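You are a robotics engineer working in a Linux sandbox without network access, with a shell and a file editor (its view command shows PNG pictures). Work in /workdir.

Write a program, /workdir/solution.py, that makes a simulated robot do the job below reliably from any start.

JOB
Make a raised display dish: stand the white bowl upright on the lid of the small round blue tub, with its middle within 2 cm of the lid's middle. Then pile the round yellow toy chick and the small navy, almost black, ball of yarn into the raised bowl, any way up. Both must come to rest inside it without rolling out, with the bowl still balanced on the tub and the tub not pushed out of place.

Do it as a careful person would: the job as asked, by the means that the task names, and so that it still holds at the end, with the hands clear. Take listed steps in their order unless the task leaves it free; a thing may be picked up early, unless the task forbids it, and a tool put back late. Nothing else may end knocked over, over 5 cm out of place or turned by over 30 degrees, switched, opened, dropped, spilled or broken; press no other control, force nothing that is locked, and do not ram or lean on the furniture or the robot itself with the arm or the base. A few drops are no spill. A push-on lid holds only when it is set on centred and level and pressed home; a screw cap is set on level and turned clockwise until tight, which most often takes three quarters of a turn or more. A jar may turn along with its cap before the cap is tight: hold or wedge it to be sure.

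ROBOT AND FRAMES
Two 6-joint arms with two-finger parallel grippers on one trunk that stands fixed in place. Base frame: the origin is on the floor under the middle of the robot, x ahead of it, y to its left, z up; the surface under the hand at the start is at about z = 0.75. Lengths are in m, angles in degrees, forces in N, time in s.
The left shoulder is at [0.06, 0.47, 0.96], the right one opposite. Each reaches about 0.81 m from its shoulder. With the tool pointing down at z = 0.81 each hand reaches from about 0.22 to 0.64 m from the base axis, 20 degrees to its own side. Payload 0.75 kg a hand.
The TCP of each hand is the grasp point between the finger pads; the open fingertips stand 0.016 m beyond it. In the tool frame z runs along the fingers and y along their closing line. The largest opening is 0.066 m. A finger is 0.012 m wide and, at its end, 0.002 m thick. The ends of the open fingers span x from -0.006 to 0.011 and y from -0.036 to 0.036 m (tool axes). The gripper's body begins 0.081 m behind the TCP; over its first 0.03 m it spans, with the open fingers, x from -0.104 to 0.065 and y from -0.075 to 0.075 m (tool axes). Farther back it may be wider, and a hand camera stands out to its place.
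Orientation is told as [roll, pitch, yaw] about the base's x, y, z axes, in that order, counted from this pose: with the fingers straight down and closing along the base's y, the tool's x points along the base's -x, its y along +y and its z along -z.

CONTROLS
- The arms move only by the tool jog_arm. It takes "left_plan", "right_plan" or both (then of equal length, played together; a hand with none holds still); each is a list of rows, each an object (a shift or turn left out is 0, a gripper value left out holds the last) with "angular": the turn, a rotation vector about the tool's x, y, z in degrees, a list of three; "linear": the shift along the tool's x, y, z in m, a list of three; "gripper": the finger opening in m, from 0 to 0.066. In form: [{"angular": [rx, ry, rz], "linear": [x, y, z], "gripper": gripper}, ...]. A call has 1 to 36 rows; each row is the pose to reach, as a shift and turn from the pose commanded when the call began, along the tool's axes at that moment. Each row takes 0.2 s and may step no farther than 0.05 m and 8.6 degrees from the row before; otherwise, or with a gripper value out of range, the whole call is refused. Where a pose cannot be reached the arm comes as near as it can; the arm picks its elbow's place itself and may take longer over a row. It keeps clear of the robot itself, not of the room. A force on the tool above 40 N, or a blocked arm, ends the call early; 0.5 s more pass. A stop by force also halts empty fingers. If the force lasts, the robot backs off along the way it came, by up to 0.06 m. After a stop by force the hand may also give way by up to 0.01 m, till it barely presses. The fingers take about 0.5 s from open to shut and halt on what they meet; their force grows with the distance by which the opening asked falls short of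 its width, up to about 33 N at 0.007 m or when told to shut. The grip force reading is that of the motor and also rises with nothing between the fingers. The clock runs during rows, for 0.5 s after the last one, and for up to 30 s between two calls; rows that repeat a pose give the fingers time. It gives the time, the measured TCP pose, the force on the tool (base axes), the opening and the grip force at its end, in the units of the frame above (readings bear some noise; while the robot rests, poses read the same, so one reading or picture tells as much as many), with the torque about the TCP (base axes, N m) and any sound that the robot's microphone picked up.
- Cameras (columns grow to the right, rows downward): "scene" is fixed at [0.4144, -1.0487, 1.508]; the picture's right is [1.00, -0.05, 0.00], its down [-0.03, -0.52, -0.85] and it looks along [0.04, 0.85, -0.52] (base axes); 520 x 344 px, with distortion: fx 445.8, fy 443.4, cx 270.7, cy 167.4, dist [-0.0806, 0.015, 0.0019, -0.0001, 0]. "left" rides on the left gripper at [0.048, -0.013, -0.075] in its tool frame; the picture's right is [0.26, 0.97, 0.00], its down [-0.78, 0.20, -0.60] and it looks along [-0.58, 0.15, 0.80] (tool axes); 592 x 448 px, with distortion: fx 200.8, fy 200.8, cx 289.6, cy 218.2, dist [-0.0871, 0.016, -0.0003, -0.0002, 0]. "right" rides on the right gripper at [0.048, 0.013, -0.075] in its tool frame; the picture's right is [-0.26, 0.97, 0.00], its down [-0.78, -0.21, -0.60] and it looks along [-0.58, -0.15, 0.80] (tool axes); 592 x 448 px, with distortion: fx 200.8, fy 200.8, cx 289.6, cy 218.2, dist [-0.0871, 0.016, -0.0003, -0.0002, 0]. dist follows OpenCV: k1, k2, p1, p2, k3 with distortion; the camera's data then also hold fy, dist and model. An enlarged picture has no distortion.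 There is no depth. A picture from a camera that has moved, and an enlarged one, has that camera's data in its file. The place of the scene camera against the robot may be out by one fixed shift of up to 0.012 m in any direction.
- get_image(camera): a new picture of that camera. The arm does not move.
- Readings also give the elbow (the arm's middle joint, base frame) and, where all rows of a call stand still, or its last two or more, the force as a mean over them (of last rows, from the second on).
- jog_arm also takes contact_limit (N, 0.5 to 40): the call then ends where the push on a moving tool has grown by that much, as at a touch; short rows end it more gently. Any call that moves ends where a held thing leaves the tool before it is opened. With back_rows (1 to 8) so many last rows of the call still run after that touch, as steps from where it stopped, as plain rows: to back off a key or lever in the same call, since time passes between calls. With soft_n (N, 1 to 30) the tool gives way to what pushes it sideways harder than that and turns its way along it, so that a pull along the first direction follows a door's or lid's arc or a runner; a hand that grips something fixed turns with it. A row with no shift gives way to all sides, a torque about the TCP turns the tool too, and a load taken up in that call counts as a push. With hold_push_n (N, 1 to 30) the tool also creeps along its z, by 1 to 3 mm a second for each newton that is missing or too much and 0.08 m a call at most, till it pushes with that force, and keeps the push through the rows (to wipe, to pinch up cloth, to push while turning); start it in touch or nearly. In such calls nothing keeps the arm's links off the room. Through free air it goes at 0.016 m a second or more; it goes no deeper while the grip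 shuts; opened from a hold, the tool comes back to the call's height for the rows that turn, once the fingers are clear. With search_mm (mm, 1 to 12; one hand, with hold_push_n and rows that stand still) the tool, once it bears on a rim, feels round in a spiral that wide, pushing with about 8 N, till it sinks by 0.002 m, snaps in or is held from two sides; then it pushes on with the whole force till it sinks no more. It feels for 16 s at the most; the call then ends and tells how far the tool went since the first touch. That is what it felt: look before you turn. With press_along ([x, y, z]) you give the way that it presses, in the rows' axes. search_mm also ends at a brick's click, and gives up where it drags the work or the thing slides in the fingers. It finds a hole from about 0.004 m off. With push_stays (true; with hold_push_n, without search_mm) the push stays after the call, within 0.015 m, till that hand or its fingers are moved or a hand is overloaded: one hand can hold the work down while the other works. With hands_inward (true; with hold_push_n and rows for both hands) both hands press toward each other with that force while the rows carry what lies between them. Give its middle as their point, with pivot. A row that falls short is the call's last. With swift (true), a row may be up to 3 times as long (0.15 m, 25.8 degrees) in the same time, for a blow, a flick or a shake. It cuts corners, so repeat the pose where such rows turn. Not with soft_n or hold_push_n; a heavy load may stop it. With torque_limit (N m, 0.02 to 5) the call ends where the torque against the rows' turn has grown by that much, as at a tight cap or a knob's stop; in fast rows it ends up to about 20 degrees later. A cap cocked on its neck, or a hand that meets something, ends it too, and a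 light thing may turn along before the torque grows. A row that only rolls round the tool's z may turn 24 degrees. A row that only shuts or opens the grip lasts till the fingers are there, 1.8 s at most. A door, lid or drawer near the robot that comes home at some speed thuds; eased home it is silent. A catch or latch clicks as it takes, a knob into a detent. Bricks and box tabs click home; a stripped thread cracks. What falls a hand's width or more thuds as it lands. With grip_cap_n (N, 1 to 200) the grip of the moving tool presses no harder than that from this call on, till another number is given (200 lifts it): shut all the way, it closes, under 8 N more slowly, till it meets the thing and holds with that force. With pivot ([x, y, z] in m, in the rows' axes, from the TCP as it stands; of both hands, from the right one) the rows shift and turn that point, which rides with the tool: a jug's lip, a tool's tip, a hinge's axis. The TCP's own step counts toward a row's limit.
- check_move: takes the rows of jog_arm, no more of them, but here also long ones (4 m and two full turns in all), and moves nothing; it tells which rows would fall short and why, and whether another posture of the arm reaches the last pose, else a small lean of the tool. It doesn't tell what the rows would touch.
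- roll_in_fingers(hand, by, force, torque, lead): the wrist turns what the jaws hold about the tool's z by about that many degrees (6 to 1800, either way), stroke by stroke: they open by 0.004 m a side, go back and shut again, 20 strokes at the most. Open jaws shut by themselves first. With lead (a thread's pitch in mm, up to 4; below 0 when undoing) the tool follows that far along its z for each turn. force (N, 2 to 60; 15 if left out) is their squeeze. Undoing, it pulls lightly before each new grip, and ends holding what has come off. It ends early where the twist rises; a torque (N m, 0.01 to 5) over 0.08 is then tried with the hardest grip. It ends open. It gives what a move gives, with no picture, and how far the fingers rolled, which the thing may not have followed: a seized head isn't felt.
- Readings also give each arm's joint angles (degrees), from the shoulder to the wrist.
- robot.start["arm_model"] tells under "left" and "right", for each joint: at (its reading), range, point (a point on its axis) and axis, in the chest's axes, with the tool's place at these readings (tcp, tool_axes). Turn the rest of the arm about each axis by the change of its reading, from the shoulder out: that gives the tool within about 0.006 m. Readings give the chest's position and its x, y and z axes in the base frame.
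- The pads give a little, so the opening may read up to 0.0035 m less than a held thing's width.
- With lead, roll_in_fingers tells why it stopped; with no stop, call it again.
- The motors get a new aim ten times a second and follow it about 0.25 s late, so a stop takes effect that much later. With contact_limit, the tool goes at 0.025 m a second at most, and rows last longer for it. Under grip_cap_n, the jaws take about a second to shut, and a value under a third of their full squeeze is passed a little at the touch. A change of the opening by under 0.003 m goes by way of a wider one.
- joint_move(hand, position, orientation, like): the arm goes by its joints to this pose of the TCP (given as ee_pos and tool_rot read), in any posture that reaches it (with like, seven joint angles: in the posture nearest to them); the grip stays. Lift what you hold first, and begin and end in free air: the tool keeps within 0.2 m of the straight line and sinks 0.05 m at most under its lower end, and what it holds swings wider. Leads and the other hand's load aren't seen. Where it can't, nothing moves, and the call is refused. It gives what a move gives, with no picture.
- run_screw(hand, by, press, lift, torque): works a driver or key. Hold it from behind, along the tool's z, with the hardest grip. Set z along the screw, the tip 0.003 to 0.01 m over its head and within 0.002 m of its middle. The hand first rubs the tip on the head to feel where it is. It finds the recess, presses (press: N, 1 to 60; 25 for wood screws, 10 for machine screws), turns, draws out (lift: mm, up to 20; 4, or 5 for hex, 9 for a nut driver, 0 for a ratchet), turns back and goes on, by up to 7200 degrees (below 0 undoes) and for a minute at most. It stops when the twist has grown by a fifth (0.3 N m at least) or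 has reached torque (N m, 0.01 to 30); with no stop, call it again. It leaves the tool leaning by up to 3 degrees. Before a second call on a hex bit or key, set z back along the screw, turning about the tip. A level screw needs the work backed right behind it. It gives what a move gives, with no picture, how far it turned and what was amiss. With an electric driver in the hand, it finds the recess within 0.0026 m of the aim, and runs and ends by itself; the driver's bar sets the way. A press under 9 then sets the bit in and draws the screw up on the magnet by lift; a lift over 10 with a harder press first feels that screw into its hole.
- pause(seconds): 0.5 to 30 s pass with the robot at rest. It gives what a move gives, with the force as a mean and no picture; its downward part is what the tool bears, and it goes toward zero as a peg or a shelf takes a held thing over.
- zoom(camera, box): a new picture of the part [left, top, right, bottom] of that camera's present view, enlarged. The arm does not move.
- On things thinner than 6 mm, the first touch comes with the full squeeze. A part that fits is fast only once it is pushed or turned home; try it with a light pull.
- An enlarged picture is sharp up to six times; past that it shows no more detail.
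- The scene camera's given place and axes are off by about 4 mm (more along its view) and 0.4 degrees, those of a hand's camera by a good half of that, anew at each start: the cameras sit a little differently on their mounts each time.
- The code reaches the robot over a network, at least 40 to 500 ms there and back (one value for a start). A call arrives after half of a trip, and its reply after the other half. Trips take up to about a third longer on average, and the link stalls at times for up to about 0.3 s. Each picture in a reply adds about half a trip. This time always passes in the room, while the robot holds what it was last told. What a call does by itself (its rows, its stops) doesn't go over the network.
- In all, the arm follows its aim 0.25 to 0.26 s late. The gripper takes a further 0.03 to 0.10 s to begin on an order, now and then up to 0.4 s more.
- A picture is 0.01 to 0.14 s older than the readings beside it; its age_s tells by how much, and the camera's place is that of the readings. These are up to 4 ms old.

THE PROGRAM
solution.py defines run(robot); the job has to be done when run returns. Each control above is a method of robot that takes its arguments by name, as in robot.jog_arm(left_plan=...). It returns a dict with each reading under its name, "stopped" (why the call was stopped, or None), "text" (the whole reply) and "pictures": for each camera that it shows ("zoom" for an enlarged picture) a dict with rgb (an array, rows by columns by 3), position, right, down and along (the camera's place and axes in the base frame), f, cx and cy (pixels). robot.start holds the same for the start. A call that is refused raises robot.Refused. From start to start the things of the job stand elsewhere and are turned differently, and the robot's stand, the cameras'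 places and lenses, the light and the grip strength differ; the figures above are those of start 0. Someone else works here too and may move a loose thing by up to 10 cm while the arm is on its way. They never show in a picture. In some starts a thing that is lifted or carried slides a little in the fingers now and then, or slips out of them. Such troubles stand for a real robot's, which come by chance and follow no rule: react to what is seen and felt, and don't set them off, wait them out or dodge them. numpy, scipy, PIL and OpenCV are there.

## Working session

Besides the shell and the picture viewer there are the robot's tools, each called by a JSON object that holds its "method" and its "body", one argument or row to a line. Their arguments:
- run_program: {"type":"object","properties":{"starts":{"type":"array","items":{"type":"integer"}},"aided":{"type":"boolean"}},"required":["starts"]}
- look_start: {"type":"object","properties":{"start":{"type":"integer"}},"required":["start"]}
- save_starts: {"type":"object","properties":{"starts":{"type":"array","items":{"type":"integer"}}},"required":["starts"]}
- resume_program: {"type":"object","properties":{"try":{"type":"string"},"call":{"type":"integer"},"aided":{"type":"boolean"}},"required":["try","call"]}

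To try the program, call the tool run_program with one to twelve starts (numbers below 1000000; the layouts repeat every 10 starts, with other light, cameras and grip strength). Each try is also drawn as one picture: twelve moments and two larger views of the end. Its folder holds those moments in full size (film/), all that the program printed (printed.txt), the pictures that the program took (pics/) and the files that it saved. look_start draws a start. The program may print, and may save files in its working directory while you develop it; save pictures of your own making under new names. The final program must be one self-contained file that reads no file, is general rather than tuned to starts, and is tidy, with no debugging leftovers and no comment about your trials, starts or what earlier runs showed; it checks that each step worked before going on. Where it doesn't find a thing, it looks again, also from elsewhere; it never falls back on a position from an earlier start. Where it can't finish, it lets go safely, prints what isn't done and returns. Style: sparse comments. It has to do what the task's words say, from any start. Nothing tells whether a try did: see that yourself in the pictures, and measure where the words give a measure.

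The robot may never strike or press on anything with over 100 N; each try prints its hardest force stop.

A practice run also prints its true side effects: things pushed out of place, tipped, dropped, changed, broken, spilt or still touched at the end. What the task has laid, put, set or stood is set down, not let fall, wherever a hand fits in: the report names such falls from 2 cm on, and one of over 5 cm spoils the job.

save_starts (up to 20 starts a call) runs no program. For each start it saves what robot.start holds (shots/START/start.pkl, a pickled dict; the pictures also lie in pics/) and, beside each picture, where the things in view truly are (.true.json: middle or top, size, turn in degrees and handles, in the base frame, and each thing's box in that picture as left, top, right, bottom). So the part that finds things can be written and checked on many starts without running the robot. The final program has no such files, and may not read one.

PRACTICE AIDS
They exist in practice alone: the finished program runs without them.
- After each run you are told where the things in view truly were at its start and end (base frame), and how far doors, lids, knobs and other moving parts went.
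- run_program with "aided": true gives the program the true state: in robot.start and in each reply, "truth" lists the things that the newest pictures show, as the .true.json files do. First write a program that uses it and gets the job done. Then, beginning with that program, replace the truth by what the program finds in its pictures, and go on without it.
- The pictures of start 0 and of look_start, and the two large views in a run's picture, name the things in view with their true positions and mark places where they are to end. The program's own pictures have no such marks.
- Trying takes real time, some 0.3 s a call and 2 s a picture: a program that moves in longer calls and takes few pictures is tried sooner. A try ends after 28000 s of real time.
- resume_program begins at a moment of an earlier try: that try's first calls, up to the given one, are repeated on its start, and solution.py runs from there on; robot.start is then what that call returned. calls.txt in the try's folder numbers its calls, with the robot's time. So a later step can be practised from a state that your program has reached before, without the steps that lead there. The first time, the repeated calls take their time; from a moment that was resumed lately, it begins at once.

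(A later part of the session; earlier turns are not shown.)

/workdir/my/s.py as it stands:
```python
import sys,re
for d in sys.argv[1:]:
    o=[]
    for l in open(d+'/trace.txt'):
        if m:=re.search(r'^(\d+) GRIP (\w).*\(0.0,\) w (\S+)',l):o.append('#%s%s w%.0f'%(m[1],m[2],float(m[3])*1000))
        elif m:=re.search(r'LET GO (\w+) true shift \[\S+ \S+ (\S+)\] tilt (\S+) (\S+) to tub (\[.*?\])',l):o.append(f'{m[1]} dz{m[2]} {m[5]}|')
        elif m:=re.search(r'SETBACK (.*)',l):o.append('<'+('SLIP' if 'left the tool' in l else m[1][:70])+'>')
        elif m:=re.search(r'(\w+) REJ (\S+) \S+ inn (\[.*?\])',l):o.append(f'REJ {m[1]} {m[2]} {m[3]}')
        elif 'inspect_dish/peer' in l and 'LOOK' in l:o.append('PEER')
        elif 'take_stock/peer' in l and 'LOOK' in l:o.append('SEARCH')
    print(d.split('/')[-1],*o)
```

View /workdir/runs/017_start105/film.png

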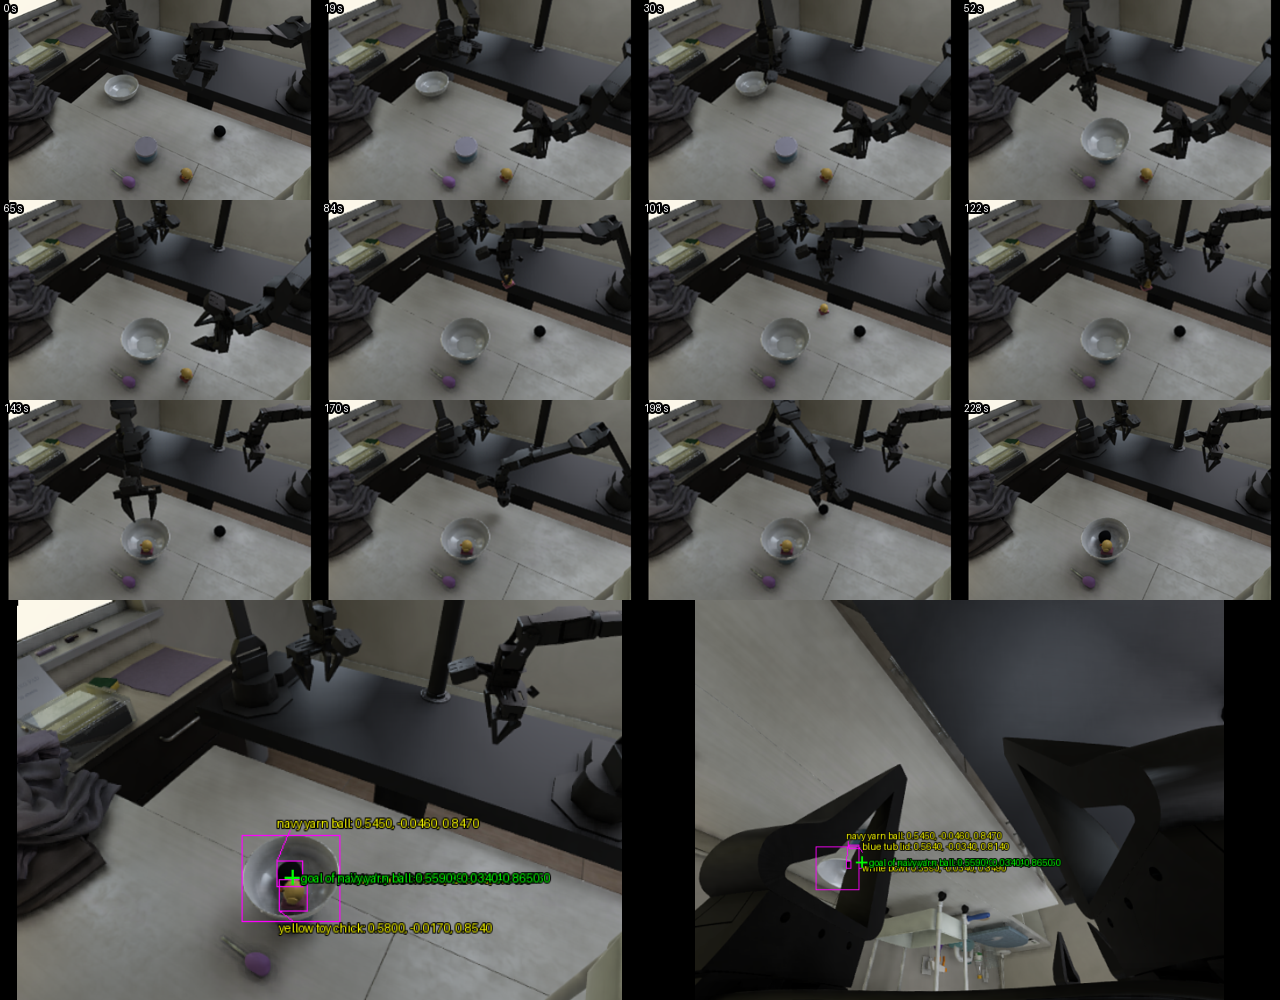

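{"method": "run_program", "body": {
  "starts": [110,111,112,113,114,115,116,117,118,119,122,123]
}}

```text
start 110: the program ran to its end; ended at 150 s after 76 calls; force stops 0; side effects: none; picture: runs/018_start110/film.png
truly, at the start (base frame, m): white bowl middle [0.53, -0.232, 0.781], turned 18.0 degrees; blue tub lid middle [0.557, 0.015, 0.814], turned -146.0 degrees; yellow toy chick middle [0.579, 0.126, 0.774], turned -124.0 degrees; navy yarn ball middle [0.441, 0.164, 0.772], turned -75.0 degrees; blue tub middle [0.557, 0.015, 0.78], turned -146.0 degrees; purple toy tulip middle [0.69, -0.108, 0.767], turned -86.0 degrees
truly, at the end (base frame, m): white bowl middle [0.56, 0.014, 0.849], turned 32.0 degrees; blue tub lid middle [0.558, 0.015, 0.814], turned -146.0 degrees; yellow toy chick middle [0.575, -0.003, 0.853], turned -53.0 degrees; navy yarn ball middle [0.542, 0.026, 0.85], turned -134.0 degrees
truly, parts that move: trolley wheel turns from 0 (shut) to 360 (open) degrees: 0 at the start, 0 to 0 on the way, 0 at the end; trolley castor turns from 0 (shut) to 360 (open) degrees: 0 at the start, 0 to 0 on the way, 0 at the end
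Done.

start 111: the program ran to its end; ended at 130 s after 70 calls; force stops 0; side effects: none; picture: runs/018_start111/film.png
truly, at the start (base frame, m): white bowl middle [0.445, -0.206, 0.781], turned -8.0 degrees; blue tub lid middle [0.356, 0.105, 0.814], turned 53.0 degrees; yellow toy chick middle [0.43, 0.227, 0.774], turned -94.0 degrees; navy yarn ball middle [0.298, 0.273, 0.772], turned 99.0 degrees; blue tub middle [0.356, 0.105, 0.78], turned 53.0 degrees; purple toy tulip middle [0.64, 0.06, 0.767], turned -86.0 degrees
truly, at the end (base frame, m): white bowl middle [0.356, 0.105, 0.849], turned 67.0 degrees; blue tub lid middle [0.356, 0.106, 0.814], turned 53.0 degrees; yellow toy chick middle [0.37, 0.094, 0.852], turned -21.0 degrees; navy yarn ball middle [0.338, 0.126, 0.847], turned 63.0 degrees; blue tub middle [0.356, 0.106, 0.78], turned 53.0 degrees
truly, parts that move: trolley castor turns from 0 (shut) to 360 (open) degrees: 0 at the start, 0 to 0 on the way, 0 at the end; trolley wheel turns from 0 (shut) to 360 (open) degrees: 0 at the start, 0 to 0 on the way, 0 at the end; trolley castor turns from 0 (shut) to 360 (open) degrees: 0 at the start, 0 to 0 on the way, 0 at the end; trolley wheel turns from 0 (shut) to 360 (open) degrees: 0 at the start, 0 to 0 on the way, 0 at the end; trolley castor turns from 0 (shut) to 360 (open) degrees: 0 at the start, 0 to 0 on the way, 0 at the end; trolley wheel turns from 0 (shut) to 360 (open) degrees: 0 at the start, 0 to 0 on the way, 0 at the end
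Done.

start 112: the program ran to its end; ended at 201 s after 98 calls; force stops 0; side effects: none; picture: runs/018_start112/film.png
truly, at the start (base frame, m): white bowl middle [0.55, -0.274, 0.781], turned -178.0 degrees; blue tub lid middle [0.583, 0.005, 0.814], turned -21.0 degrees; yellow toy chick middle [0.64, 0.189, 0.774], turned 16.0 degrees; navy yarn ball middle [0.456, 0.065, 0.772], turned -127.0 degrees; blue tub middle [0.583, 0.005, 0.78], turned -21.0 degrees
truly, at the end (base frame, m): white bowl middle [0.58, 0.006, 0.849], turned -54.0 degrees; yellow toy chick middle [0.591, -0.013, 0.852], turned 22.0 degrees; navy yarn ball middle [0.564, 0.022, 0.848], turned -133.0 degrees
truly, parts that move: top white drawer unit drawer slides from 0 (shut) to 475 (open) mm: 0 at the start, 0 to 0 on the way, 0 at the end; trolley wheel turns from 0 (shut) to 360 (open) degrees: 0 at the start, 0 to 0 on the way, 0 at the end; trolley castor turns from 0 (shut) to 360 (open) degrees: 0 at the start, 0 to 0 on the way, 0 at the end; trolley castor turns from 0 (shut) to 360 (open) degrees: 0 at the start, 0 to 0 on the way, 0 at the end; trolley wheel turns from 0 (shut) to 360 (open) degrees: 0 at the start, 0 to 0 on the way, 0 at the end; trolley wheel turns from 0 (shut) to 360 (open) degrees: 0 at the start, 0 to 0 on the way, 0 at the end; trolley castor turns from 0 (shut) to 360 (open) degrees: 0 at the start, 0 to 0 on the way, 0 at the end
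Done.

start 113: the program ran to its end; ended at 130 s after 70 calls; force stops 0; side effects: none; picture: runs/018_start113/film.png
truly, at the start (base frame, m): white bowl middle [0.353, -0.207, 0.781], turned 81.0 degrees; blue tub lid middle [0.36, 0.005, 0.814], turned -12.0 degrees; yellow toy chick middle [0.507, 0.243, 0.774], turned -162.0 degrees; navy yarn ball middle [0.395, 0.156, 0.772], turned -32.0 degrees; blue tub middle [0.36, 0.005, 0.78], turned -12.0 degrees; purple toy tulip middle [0.69, -0.003, 0.767], turned -86.0 degrees
truly, at the end (base frame, m): white bowl middle [0.363, 0.005, 0.849], turned -170.0 degrees; blue tub lid middle [0.361, 0.006, 0.814], turned -12.0 degrees; yellow toy chick middle [0.37, -0.015, 0.853], turned 166.0 degrees; navy yarn ball middle [0.349, 0.03, 0.847], turned 55.0 degrees; blue tub middle [0.361, 0.006, 0.78], turned -12.0 degrees
truly, parts that move: trolley castor turns from 0 (shut) to 360 (open) degrees: 0 at the start, 0 to 0 on the way, 0 at the end; trolley wheel turns from 0 (shut) to 360 (open) degrees: 0 at the start, 0 to 0 on the way, 0 at the end; trolley castor turns from 0 (shut) to 360 (open) degrees: 0 at the start, 0 to 0 on the way, 0 at the end; trolley wheel turns from 0 (shut) to 360 (open) degrees: 0 at the start, 0 to 0 on the way, 0 at the end; trolley castor turns from 0 (shut) to 360 (open) degrees: 0 at the start, 0 to 0 on the way, 0 at the end; trolley wheel turns from 0 (shut) to 360 (open) degrees: 0 at the start, 0 to 0 on the way, 0 at the end
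Done.

start 114: the program ran to its end; ended at 154 s after 85 calls; force stops 0; side effects: none; picture: runs/018_start114/film.png
truly, at the start (base frame, m): white bowl middle [0.394, -0.25, 0.781], turned -110.0 degrees; blue tub lid middle [0.44, -0.013, 0.814], turned -88.0 degrees; yellow toy chick middle [0.413, 0.316, 0.774], turned 16.0 degrees; navy yarn ball middle [0.306, 0.229, 0.772], turned 123.0 degrees; blue tub middle [0.44, -0.013, 0.78], turned -88.0 degrees; purple toy tulip middle [0.541, 0.001, 0.767], turned -86.0 degrees; slate grey hand towel middle [0.616, -0.573, 0.816], its own corners [[0.77, -0.529, 0.837], [0.418, -0.546, 0.735], [0.459, -0.687, 0.819], [0.789, -0.715, 0.753]], 26% lying open
truly, at the end (base frame, m): white bowl middle [0.438, -0.013, 0.849], turned -40.0 degrees; yellow toy chick middle [0.448, -0.029, 0.852], turned -19.0 degrees; navy yarn ball middle [0.419, 0.006, 0.847], turned 129.0 degrees; blue tub middle [0.44, -0.012, 0.78], turned -88.0 degrees
truly, parts that move: trolley castor turns from 0 (shut) to 360 (open) degrees: 0 at the start, 0 to 0 on the way, 0 at the end; trolley wheel turns from 0 (shut) to 360 (open) degrees: 0 at the start, 0 to 0 on the way, 0 at the end; trolley castor turns from 0 (shut) to 360 (open) degrees: 0 at the start, 0 to 0 on the way, 0 at the end; trolley wheel turns from 0 (shut) to 360 (open) degrees: 0 at the start, 0 to 0 on the way, 0 at the end; trolley castor turns from 0 (shut) to 360 (open) degrees: 0 at the start, 0 to 0 on the way, 0 at the end; trolley wheel turns from 0 (shut) to 360 (open) degrees: 0 at the start, 0 to 0 on the way, 0 at the end
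Done.

start 115: the program ran to its end; ended at 221 s after 111 calls; force stops 0; side effects: none; picture: runs/018_start115/film.png
truly, at the start (base frame, m): white bowl middle [0.324, -0.327, 0.781], turned 0.0 degrees; blue tub lid middle [0.562, -0.035, 0.814], turned -107.0 degrees; yellow toy chick middle [0.572, 0.138, 0.774], turned 74.0 degrees; navy yarn ball middle [0.334, 0.187, 0.772], turned 145.0 degrees; blue tub middle [0.562, -0.035, 0.78], turned -107.0 degrees; purple toy tulip middle [0.69, -0.062, 0.767], turned -86.0 degrees
truly, at the end (base frame, m): white bowl middle [0.565, -0.038, 0.849], turned 106.0 degrees; blue tub lid middle [0.563, -0.035, 0.814], turned -107.0 degrees; yellow toy chick middle [0.578, -0.019, 0.853], turned 11.0 degrees; navy yarn ball middle [0.55, -0.052, 0.847], turned 120.0 degrees
truly, parts that move: trolley castor turns from 0 (shut) to 360 (open) degrees: 0 at the start, 0 to 0 on the way, 0 at the end; trolley wheel turns from 0 (shut) to 360 (open) degrees: 0 at the start, 0 to 0 on the way, 0 at the end; top white drawer unit drawer slides from 0 (shut) to 475 (open) mm: 0 at the start, 0 to 0 on the way, 0 at the end; second white drawer unit drawer slides from 0 (shut) to 475 (open) mm: -0 at the start, -0 to -0 on the way, -0 at the end
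Done.

start 116: the program ran to its end; ended at 186 s after 94 calls; force stops 0; side effects: none; picture: runs/018_start116/film.png
truly, at the start (base frame, m): white bowl middle [0.498, -0.197, 0.781], turned -144.0 degrees; blue tub lid middle [0.463, 0.009, 0.814], turned -122.0 degrees; yellow toy chick middle [0.46, 0.306, 0.774], turned 140.0 degrees; navy yarn ball middle [0.32, 0.057, 0.772], turned 42.0 degrees; blue tub middle [0.463, 0.009, 0.78], turned -122.0 degrees; purple toy tulip middle [0.629, 0.001, 0.767], turned -86.0 degrees; slate grey hand towel middle [0.666, -0.573, 0.816], its own corners [[0.82, -0.529, 0.837], [0.468, -0.546, 0.735], [0.509, -0.687, 0.819], [0.839, -0.715, 0.753]], 26% lying open
truly, at the end (base frame, m): white bowl middle [0.467, 0.012, 0.849], turned -42.0 degrees; yellow toy chick middle [0.487, -0.007, 0.854], turned 115.0 degrees; navy yarn ball middle [0.451, 0.03, 0.847], turned 22.0 degrees; blue tub middle [0.462, 0.01, 0.78], turned -124.0 degrees
truly, parts that move: trolley wheel turns from 0 (shut) to 360 (open) degrees: 0 at the start, 0 to 0 on the way, 0 at the end; trolley castor turns from 0 (shut) to 360 (open) degrees: 0 at the start, 0 to 0 on the way, 0 at the end; trolley wheel turns from 0 (shut) to 360 (open) degrees: 0 at the start, 0 to 0 on the way, 0 at the end; trolley wheel turns from 0 (shut) to 360 (open) degrees: 0 at the start, 0 to 0 on the way, 0 at the end; trolley castor turns from 0 (shut) to 360 (open) degrees: 0 at the start, 0 to 0 on the way, 0 at the end; trolley castor turns from 0 (shut) to 360 (open) degrees: 0 at the start, 0 to 0 on the way, 0 at the end; top white drawer unit drawer slides from 0 (shut) to 475 (open) mm: 0 at the start, 0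 to 0 on the way, 0 at the end
Setback: the right arm was stopped: stopped in row 5 (right hand): the held thing left the tool; the commanded pose is now the measured one
Done.

start 117: the program ran to its end; ended at 183 s after 101 calls; force stops 0; side effects: none; picture: runs/018_start117/film.png
truly, at the start (base frame, m): white bowl middle [0.44, -0.387, 0.781], turned 175.0 degrees; blue tub lid middle [0.503, -0.122, 0.814], turned -177.0 degrees; yellow toy chick middle [0.559, 0.116, 0.774], turned -44.0 degrees; navy yarn ball middle [0.366, -0.05, 0.772], turned 143.0 degrees; blue tub middle [0.503, -0.122, 0.78], turned -177.0 degrees; purple toy tulip middle [0.69, -0.175, 0.767], turned -86.0 degrees
truly, at the end (base frame, m): white bowl middle [0.499, -0.124, 0.849], turned -129.0 degrees; blue tub lid middle [0.503, -0.122, 0.814], turned -177.0 degrees; yellow toy chick middle [0.512, -0.113, 0.852], turned -89.0 degrees; navy yarn ball middle [0.475, -0.143, 0.849], turned 142.0 degrees; blue tub middle [0.503, -0.122, 0.78], turned -177.0 degrees
truly, parts that move: trolley castor turns from 0 (shut) to 360 (open) degrees: 0 at the start, 0 to 0 on the way, 0 at the end; trolley wheel turns from 0 (shut) to 360 (open) degrees: 0 at the start, 0 to 0 on the way, 0 at the end; trolley wheel turns from 0 (shut) to 360 (open) degrees: 0 at the start, 0 to 0 on the way, 0 at the end; trolley wheel turns from 0 (shut) to 360 (open) degrees: 0 at the start, 0 to 0 on the way, 0 at the end; trolley castor turns from 0 (shut) to 360 (open) degrees: 0 at the start, 0 to 0 on the way, 0 at the end; trolley castor turns from 0 (shut) to 360 (open) degrees: 0 at the start, 0 to 0 on the way, 0 at the end
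Done.

start 118: the program ran to its end; ended at 135 s after 68 calls; force stops 0; side effects: none; picture: runs/018_start118/film.png
truly, at the start (base frame, m): white bowl middle [0.393, -0.26, 0.781], turned -141.0 degrees; blue tub lid middle [0.399, -0.046, 0.814], turned -93.0 degrees; yellow toy chick middle [0.361, 0.272, 0.774], turned -156.0 degrees; navy yarn ball middle [0.333, 0.119, 0.772], turned -154.0 degrees; blue tub middle [0.399, -0.046, 0.78], turned -93.0 degrees; purple toy tulip middle [0.545, -0.049, 0.767], turned -86.0 degrees
truly, at the end (base frame, m): white bowl middle [0.401, -0.049, 0.849], turned -83.0 degrees; yellow toy chick middle [0.407, -0.064, 0.85], turned -178.0 degrees; navy yarn ball middle [0.381, -0.025, 0.848], turned 165.0 degrees; blue tub middle [0.399, -0.046, 0.78], turned -93.0 degrees
truly, parts that move: trolley castor turns from 0 (shut) to 360 (open) degrees: 0 at the start, 0 to 0 on the way, 0 at the end; trolley wheel turns from 0 (shut) to 360 (open) degrees: 0 at the start, 0 to 0 on the way, 0 at the end; trolley wheel turns from 0 (shut) to 360 (open) degrees: 0 at the start, 0 to 0 on the way, 0 at the end; trolley wheel turns from 0 (shut) to 360 (open) degrees: 0 at the start, 0 to 0 on the way, 0 at the end
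Done.

start 119: the program ran to its end; ended at 177 s after 93 calls; force stops 0; side effects: none; picture: runs/018_start119/film.png
truly, at the start (base frame, m): white bowl middle [0.538, -0.232, 0.781], turned -14.0 degrees; blue tub lid middle [0.566, -0.049, 0.814], turned 151.0 degrees; yellow toy chick middle [0.443, 0.114, 0.774], turned -142.0 degrees; navy yarn ball middle [0.384, 0.055, 0.772], turned -135.0 degrees; blue tub middle [0.566, -0.049, 0.78], turned 151.0 degrees; purple toy tulip middle [0.685, -0.049, 0.767], turned -86.0 degrees; trolley castor middle [0.657, 0.433, 0.778], turned to 0.0 degrees (shut 0.0, open 360.0); trolley wheel middle [0.652, 0.433, 0.765], turned to 0.0 degrees (shut 0.0, open 360.0)
truly, at the end (base frame, m): white bowl middle [0.567, -0.049, 0.849], turned 28.0 degrees; blue tub lid middle [0.566, -0.049, 0.814], turned 151.0 degrees; yellow toy chick middle [0.592, -0.027, 0.855], turned 129.0 degrees; navy yarn ball middle [0.562, -0.055, 0.848], turned -159.0 degrees
truly, parts that move: trolley castor turns from 0 (shut) to 360 (open) degrees: 0 at the start, 0 to 0 on the way, 0 at the end; trolley wheel turns from 0 (shut) to 360 (open) degrees: 0 at the start, 0 to 0 on the way, 0 at the end; top white drawer unit drawer slides from 0 (shut) to 475 (open) mm: 0 at the start, 0 to 0 on the way, 0 at the end; second white drawer unit drawer slides from 0 (shut) to 475 (open) mm: -0 at the start, -0 to -0 on the way, -0 at the end; right white cupboard door turns from 0 (shut) to 108 (open) degrees: 0 at the start, 0 to 0 on the way, 0 at the end
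Done.

start 122: the program ran to its end; ended at 245 s after 120 calls; force stops 0; side effects: none; picture: runs/018_start122/film.png
truly, at the start (base frame, m): white bowl middle [0.55, -0.274, 0.781], turned -178.0 degrees; blue tub lid middle [0.583, 0.005, 0.814], turned -21.0 degrees; yellow toy chick middle [0.64, 0.189, 0.774], turned 16.0 degrees; navy yarn ball middle [0.456, 0.065, 0.772], turned -127.0 degrees; blue tub middle [0.583, 0.005, 0.78], turned -21.0 degrees
truly, at the end (base frame, m): white bowl middle [0.583, 0.04, 0.849], turned -78.0 degrees; blue tub lid middle [0.58, 0.041, 0.814], turned -29.0 degrees; yellow toy chick middle [0.598, 0.022, 0.854], turned 56.0 degrees; navy yarn ball middle [0.568, 0.052, 0.847], turned -152.0 degrees
truly, parts that move: trolley castor turns from 0 (shut) to 360 (open) degrees: 0 at the start, 0 to 0 on the way, 0 at the end; trolley wheel turns from 0 (shut) to 360 (open) degrees: 0 at the start, 0 to 0 on the way, 0 at the end; trolley castor turns from 0 (shut) to 360 (open) degrees: 0 at the start, 0 to 0 on the way, 0 at the end; trolley wheel turns from 0 (shut) to 360 (open) degrees: 0 at the start, 0 to 0 on the way, 0 at the end; trolley castor turns from 0 (shut) to 360 (open) degrees: 0 at the start, 0 to 0 on the way, 0 at the end; trolley wheel turns from 0 (shut) to 360 (open) degrees: 0 at the start, 0 to 0 on the way, 0 at the end; trolley wheel turns from 0 (shut) to 360 (open) degrees: 0 at the start, 0 to 0 on the way, 0 at the end; trolley castor turns from 0 (shut) to 360 (open) degrees: 0 at the start, 0 to 0 on the way, 0 at the end
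Setback: the right arm was stopped: stopped in row 11 (right hand): the held thing left the tool; the commanded pose is now the measured one
Not done: the tub has not stayed in its place

start 123: the program ran to its end; ended at 159 s after 68 calls; force stops 0; side effects: none; picture: runs/018_start123/film.png
truly, at the start (base frame, m): white bowl middle [0.353, -0.207, 0.781], turned 81.0 degrees; blue tub lid middle [0.36, 0.005, 0.814], turned -12.0 degrees; yellow toy chick middle [0.507, 0.243, 0.774], turned -162.0 degrees; navy yarn ball middle [0.395, 0.156, 0.772], turned -32.0 degrees; blue tub middle [0.36, 0.005, 0.78], turned -12.0 degrees; top white drawer unit drawer middle [0.469, -0.17, 0.639], slid to 0.0 (shut 0.0, open 0.475)
truly, at the end (base frame, m): white bowl middle [0.361, 0.007, 0.849], turned 178.0 degrees; blue tub lid middle [0.361, 0.004, 0.814], turned -11.0 degrees; yellow toy chick middle [0.368, -0.011, 0.852], turned 170.0 degrees; navy yarn ball middle [0.343, 0.03, 0.847], turned 11.0 degrees; blue tub middle [0.361, 0.004, 0.78], turned -11.0 degrees
truly, parts that move: top white drawer unit drawer slides from 0 (shut) to 475 (open) mm: 0 at the start, 0 to 0 on the way, 0 at the end; trolley castor turns from 0 (shut) to 360 (open) degrees: 0 at the start, 0 to 0 on the way, 0 at the end; trolley wheel turns from 0 (shut) to 360 (open) degrees: 0 at the start, 0 to 0 on the way, 0 at the end; trolley castor turns from 0 (shut) to 360 (open) degrees: 0 at the start, 0 to 0 on the way, 0 at the end; trolley wheel turns from 0 (shut) to 360 (open) degrees: 0 at the start, 0 to 0 on the way, 0 at the end; trolley castor turns from 0 (shut) to 360 (open) degrees: 0 at the start, 0 to 0 on the way, 0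 at the end; trolley wheel turns from 0 (shut) to 360 (open) degrees: 0 at the start, 0 to 0 on the way, 0 at the end
Done.
```

```bash
cd /workdir; python3 my/s.py runs/018_*
```

```text
018_start110 REJ bowl 0.82 [1 85 0] #18r w4 #44l w37 #63l w37
018_start111 #11r w5 #37l w36 #57l w38
018_start112 #9r w4 #34l w4 #64l w37 #85l w34
018_start113 #11r w5 #37l w37 #57l w38
018_start114 SEARCH SEARCH SEARCH #22r w4 #48l w37 #68l w41 PEER
018_start115 #11r w4 #35l w37 #57r w36 #78l w38 #98r w34
018_start116 #11r w4 <SLIP> #32r w4 #58l w35 #78l w33 PEER
018_start117 REJ bowl 0.75 [-53 68 0] #18r w4 #44l w35 #65r w36 #88r w39
018_start118 #11r w5 #35l w37 #55l w36
018_start119 #12r w4 #38l w37 #59r w37 #80r w40
018_start122 #13r w3 <SLIP> REJ tub 1.00 [-4 39 -0] #35r w4 #59l w4 #87l w37 #107l w34
018_start123 #11r w4 #35l w37 REJ bowl 0.51 [-1 -21 -12] #55l w34
```

```bash
cd /workdir; grep -n -B16 -A30 SETBACK runs/018_start122/trace.txt | cut -c1-150; ls runs/018_start122 | head -60 | tr '\n' ' '
```

```text
30-      bowl ok 0.85 0.86 inn [-2 -1 1] -> [547 -275 810] [-0.5 -0.4]
31-9 MOVE pick/close_in r 22.6 [473 -260 798] err [2 2 3] lean 20 F [-9.1 -5.1 4.6] w 0.0657
32-10 MOVE pick/close_in r 23.9 [469 -264 794] err [-1 -2 -2] lean 19 F [2.4 0.9 4.3] w 0.0657
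33-11 MOVE pick/close_in r 25.2 [470 -262 795] err [-0 -1 -1] lean 19 F [2.4 1.4 -8.0] w 0.0657
34-12 LOOK close_in/watch right
35-      tub ok 0.96 1.00 inn [2 5 0] -> [582 4 818] 
36-      ball ok 1.00 1.00 inn [-1 2 -2] -> [455 64 772] 
37-      bowl ok 0.75 0.75 inn [-1 -0 1] -> [546 -275 810] [-0.7 -0.3]
38-13 GRIP r 27.9 [472 -262 796] (0.0,) w 0.0033 32.9 F [-0.4 -0.8 -1.5]
39-14 MOVE raise_bowl/pick r 30.8 [469 -260 899] err [-2 2 -5] lean 18 F [1.6 0.6 -11.4] w 0.0033
40-15 LOOK carry_bowl/measure_hold right
41-      HOLD bowl 0.54 [4 -77 38] [-0.5 -18.9] tilt [1.1 0.5] at [552 -276 887]
42-16 MOVE raise_bowl/carry_bowl r 33.8 [468 -260 926] err [-0 -0 -2] lean 19 F [3.5 0.8 -11.1] w 0.0033
43-17 LOOK carry_bowl/measure_hold right
44-      HOLD bowl 0.55 [4 -77 38] [-0.1 -18.8] tilt [0.0 -0.3] at [552 -277 916]
45-  !! 18 stopped in row 11 (right hand): the held thing left the tool; the commanded pose is now the measured one ['stopped in row 11 (right hand): 
46:  SETBACK the right arm was stopped: stopped in row 11 (right hand): the held thing left the tool; the commanded pose is now the measured one
47-18 MOVE raise_bowl/carry_bowl r 37.8 [502 -114 915] err [-13 -63 -13] lean 18 F [17.2 15.4 -0.8] w 0.0
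48-19 MOVE free_hands/withdraw r 39.1 [502 -117 939] err [1 -2 19] lean 20 F [2.9 1.6 -6.8] w 0.0
49-20 MOVE park/rise r 40.4 [502 -117 962] err [-0 -1 2] lean 20 F [0.0 0.3 -8.3] w 0.0
50-21 MOVE park_both/park r 44.3 [148 -203 1000] err [-2 -3 -0] lean 2 F [5.3 10.6 0.3] w 0.0
51-22 MOVE park/rise l 45.8 [528 190 962] err [-2 -0 2] lean 50 F [5.7 -3.6 -7.0] w 0.0661
52-23 MOVE park_both/park l 49.8 [152 197 1005] err [2 -3 5] lean 2 F [-2.5 10.6 -5.5] w 0.0661
53-24 GRIP r 51.3 [148 -204 1000] (0.066,) w 0.0661 0.2 F [4.5 10.7 1.7]
54-25 LOOK take_stock/inspect_dish scene
55-26 LOOK take_stock scene
56-      tub REJ 1.00 1.00 inn [-4 39 -0] -> [581 4 818] 
57-      tub ok 1.00 1.00 inn [0 0 0] -> [578 43 818] 
58-      bowl ok 0.74 1.00 inn [-71 -44 0] -> [509 -122 810] [0.0 -0.0]
59-      chick ok 0.99 1.00 inn [-0 3 -0] -> [639 186 781] 
60-      ball ok 1.00 1.00 inn [1 -3 0] -> [455 63 772] 
61-27 MOVE pick/travel r 57.5 [419 -185 977] err [-2 3 17] lean 22 F [-10.6 -8.3 -3.8] w 0.0661
62-28 MOVE pick/travel r 59.4 [426 -197 893] err [5 -9 2] lean 19 F [1.2 0.2 5.7] w 0.0661
63-29 LOOK close_in/watch right
64-      ball ok 0.98 0.96 inn [1 1 -1] -> [455 63 772] 
65-      bowl ok 0.88 0.90 inn [-1 -4 4] -> [509 -124 812] [-0.1 -1.1]
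66-30 MOVE pick/close_in r 62.2 [434 -185 849] err [1 -4 -1] lean 19 F [-9.8 -7.9 2.1] w 0.0661
67-31 MOVE pick/close_in r 63.5 [435 -181 849] err [2 -0 -1] lean 19 F [-7.9 -6.0 2.2] w 0.0661
68-32 LOOK close_in/watch right
69-      ball ok 0.90 0.74 inn [0 -0 -0] -> [455 63 772] 
70-      bowl ok 0.83 0.87 inn [-1 -2 1] -> [509 -125 812] [0.2 -1.1]
71-33 MOVE pick/close_in r 66.4 [446 -170 796] err [-1 0 -1] lean 19 F [-7.4 -7.3 3.6] w 0.0661
72-34 LOOK close_in/watch right
73-      bowl ok 0.73 0.75 inn [-2 -0 -1] -> [508 -125 812] [-0.0 -1.1]
74-35 GRIP r 69.1 [447 -168 798] (0.0,) w 0.0037 33.0 F [-5.4 -2.5 5.1]
75-36 MOVE bring/pick r 72.0 [444 -173 896] err [-2 -2 -8] lean 18 F [0.5 1.5 -11.8] w 0.0037
76-37 LOOK carry_bowl/measure_hold right
calls.txt dbg dbg_000_left.jpg dbg_000_right.jpg dbg_000_scene.jpg dbg_003_left.jpg dbg_006_right.jpg dbg_008_right.jpg dbg_012_right.jpg dbg_015_right.jpg dbg_017_right.jpg dbg_025_scene.jpg dbg_026_scene.jpg dbg_029_right.jpg dbg_032_right.jpg dbg_034_right.jpg dbg_037_right.jpg dbg_039_right.jpg dbg_041_right.jpg dbg_043_right.jpg dbg_047_right.jpg dbg_051_right.jpg dbg_054_left.jpg dbg_056_left.jpg dbg_058_left.jpg dbg_061_left.jpg dbg_063_left.jpg dbg_065_right.jpg dbg_066_left.jpg dbg_068_left.jpg dbg_072_left.jpg dbg_074_right.jpg dbg_075_scene.jpg dbg_081_left.jpg dbg_084_left.jpg dbg_086_left.jpg dbg_089_left.jpg dbg_092_left.jpg dbg_097_left.jpg dbg_102_left.jpg dbg_104_left.jpg dbg_106_left.jpg dbg_109_left.jpg dbg_112_left.jpg dbg_117_left.jpg dbg_120_scene.jpg film film.png log.pkl pics printed.txt solution.py trace.txt 
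```

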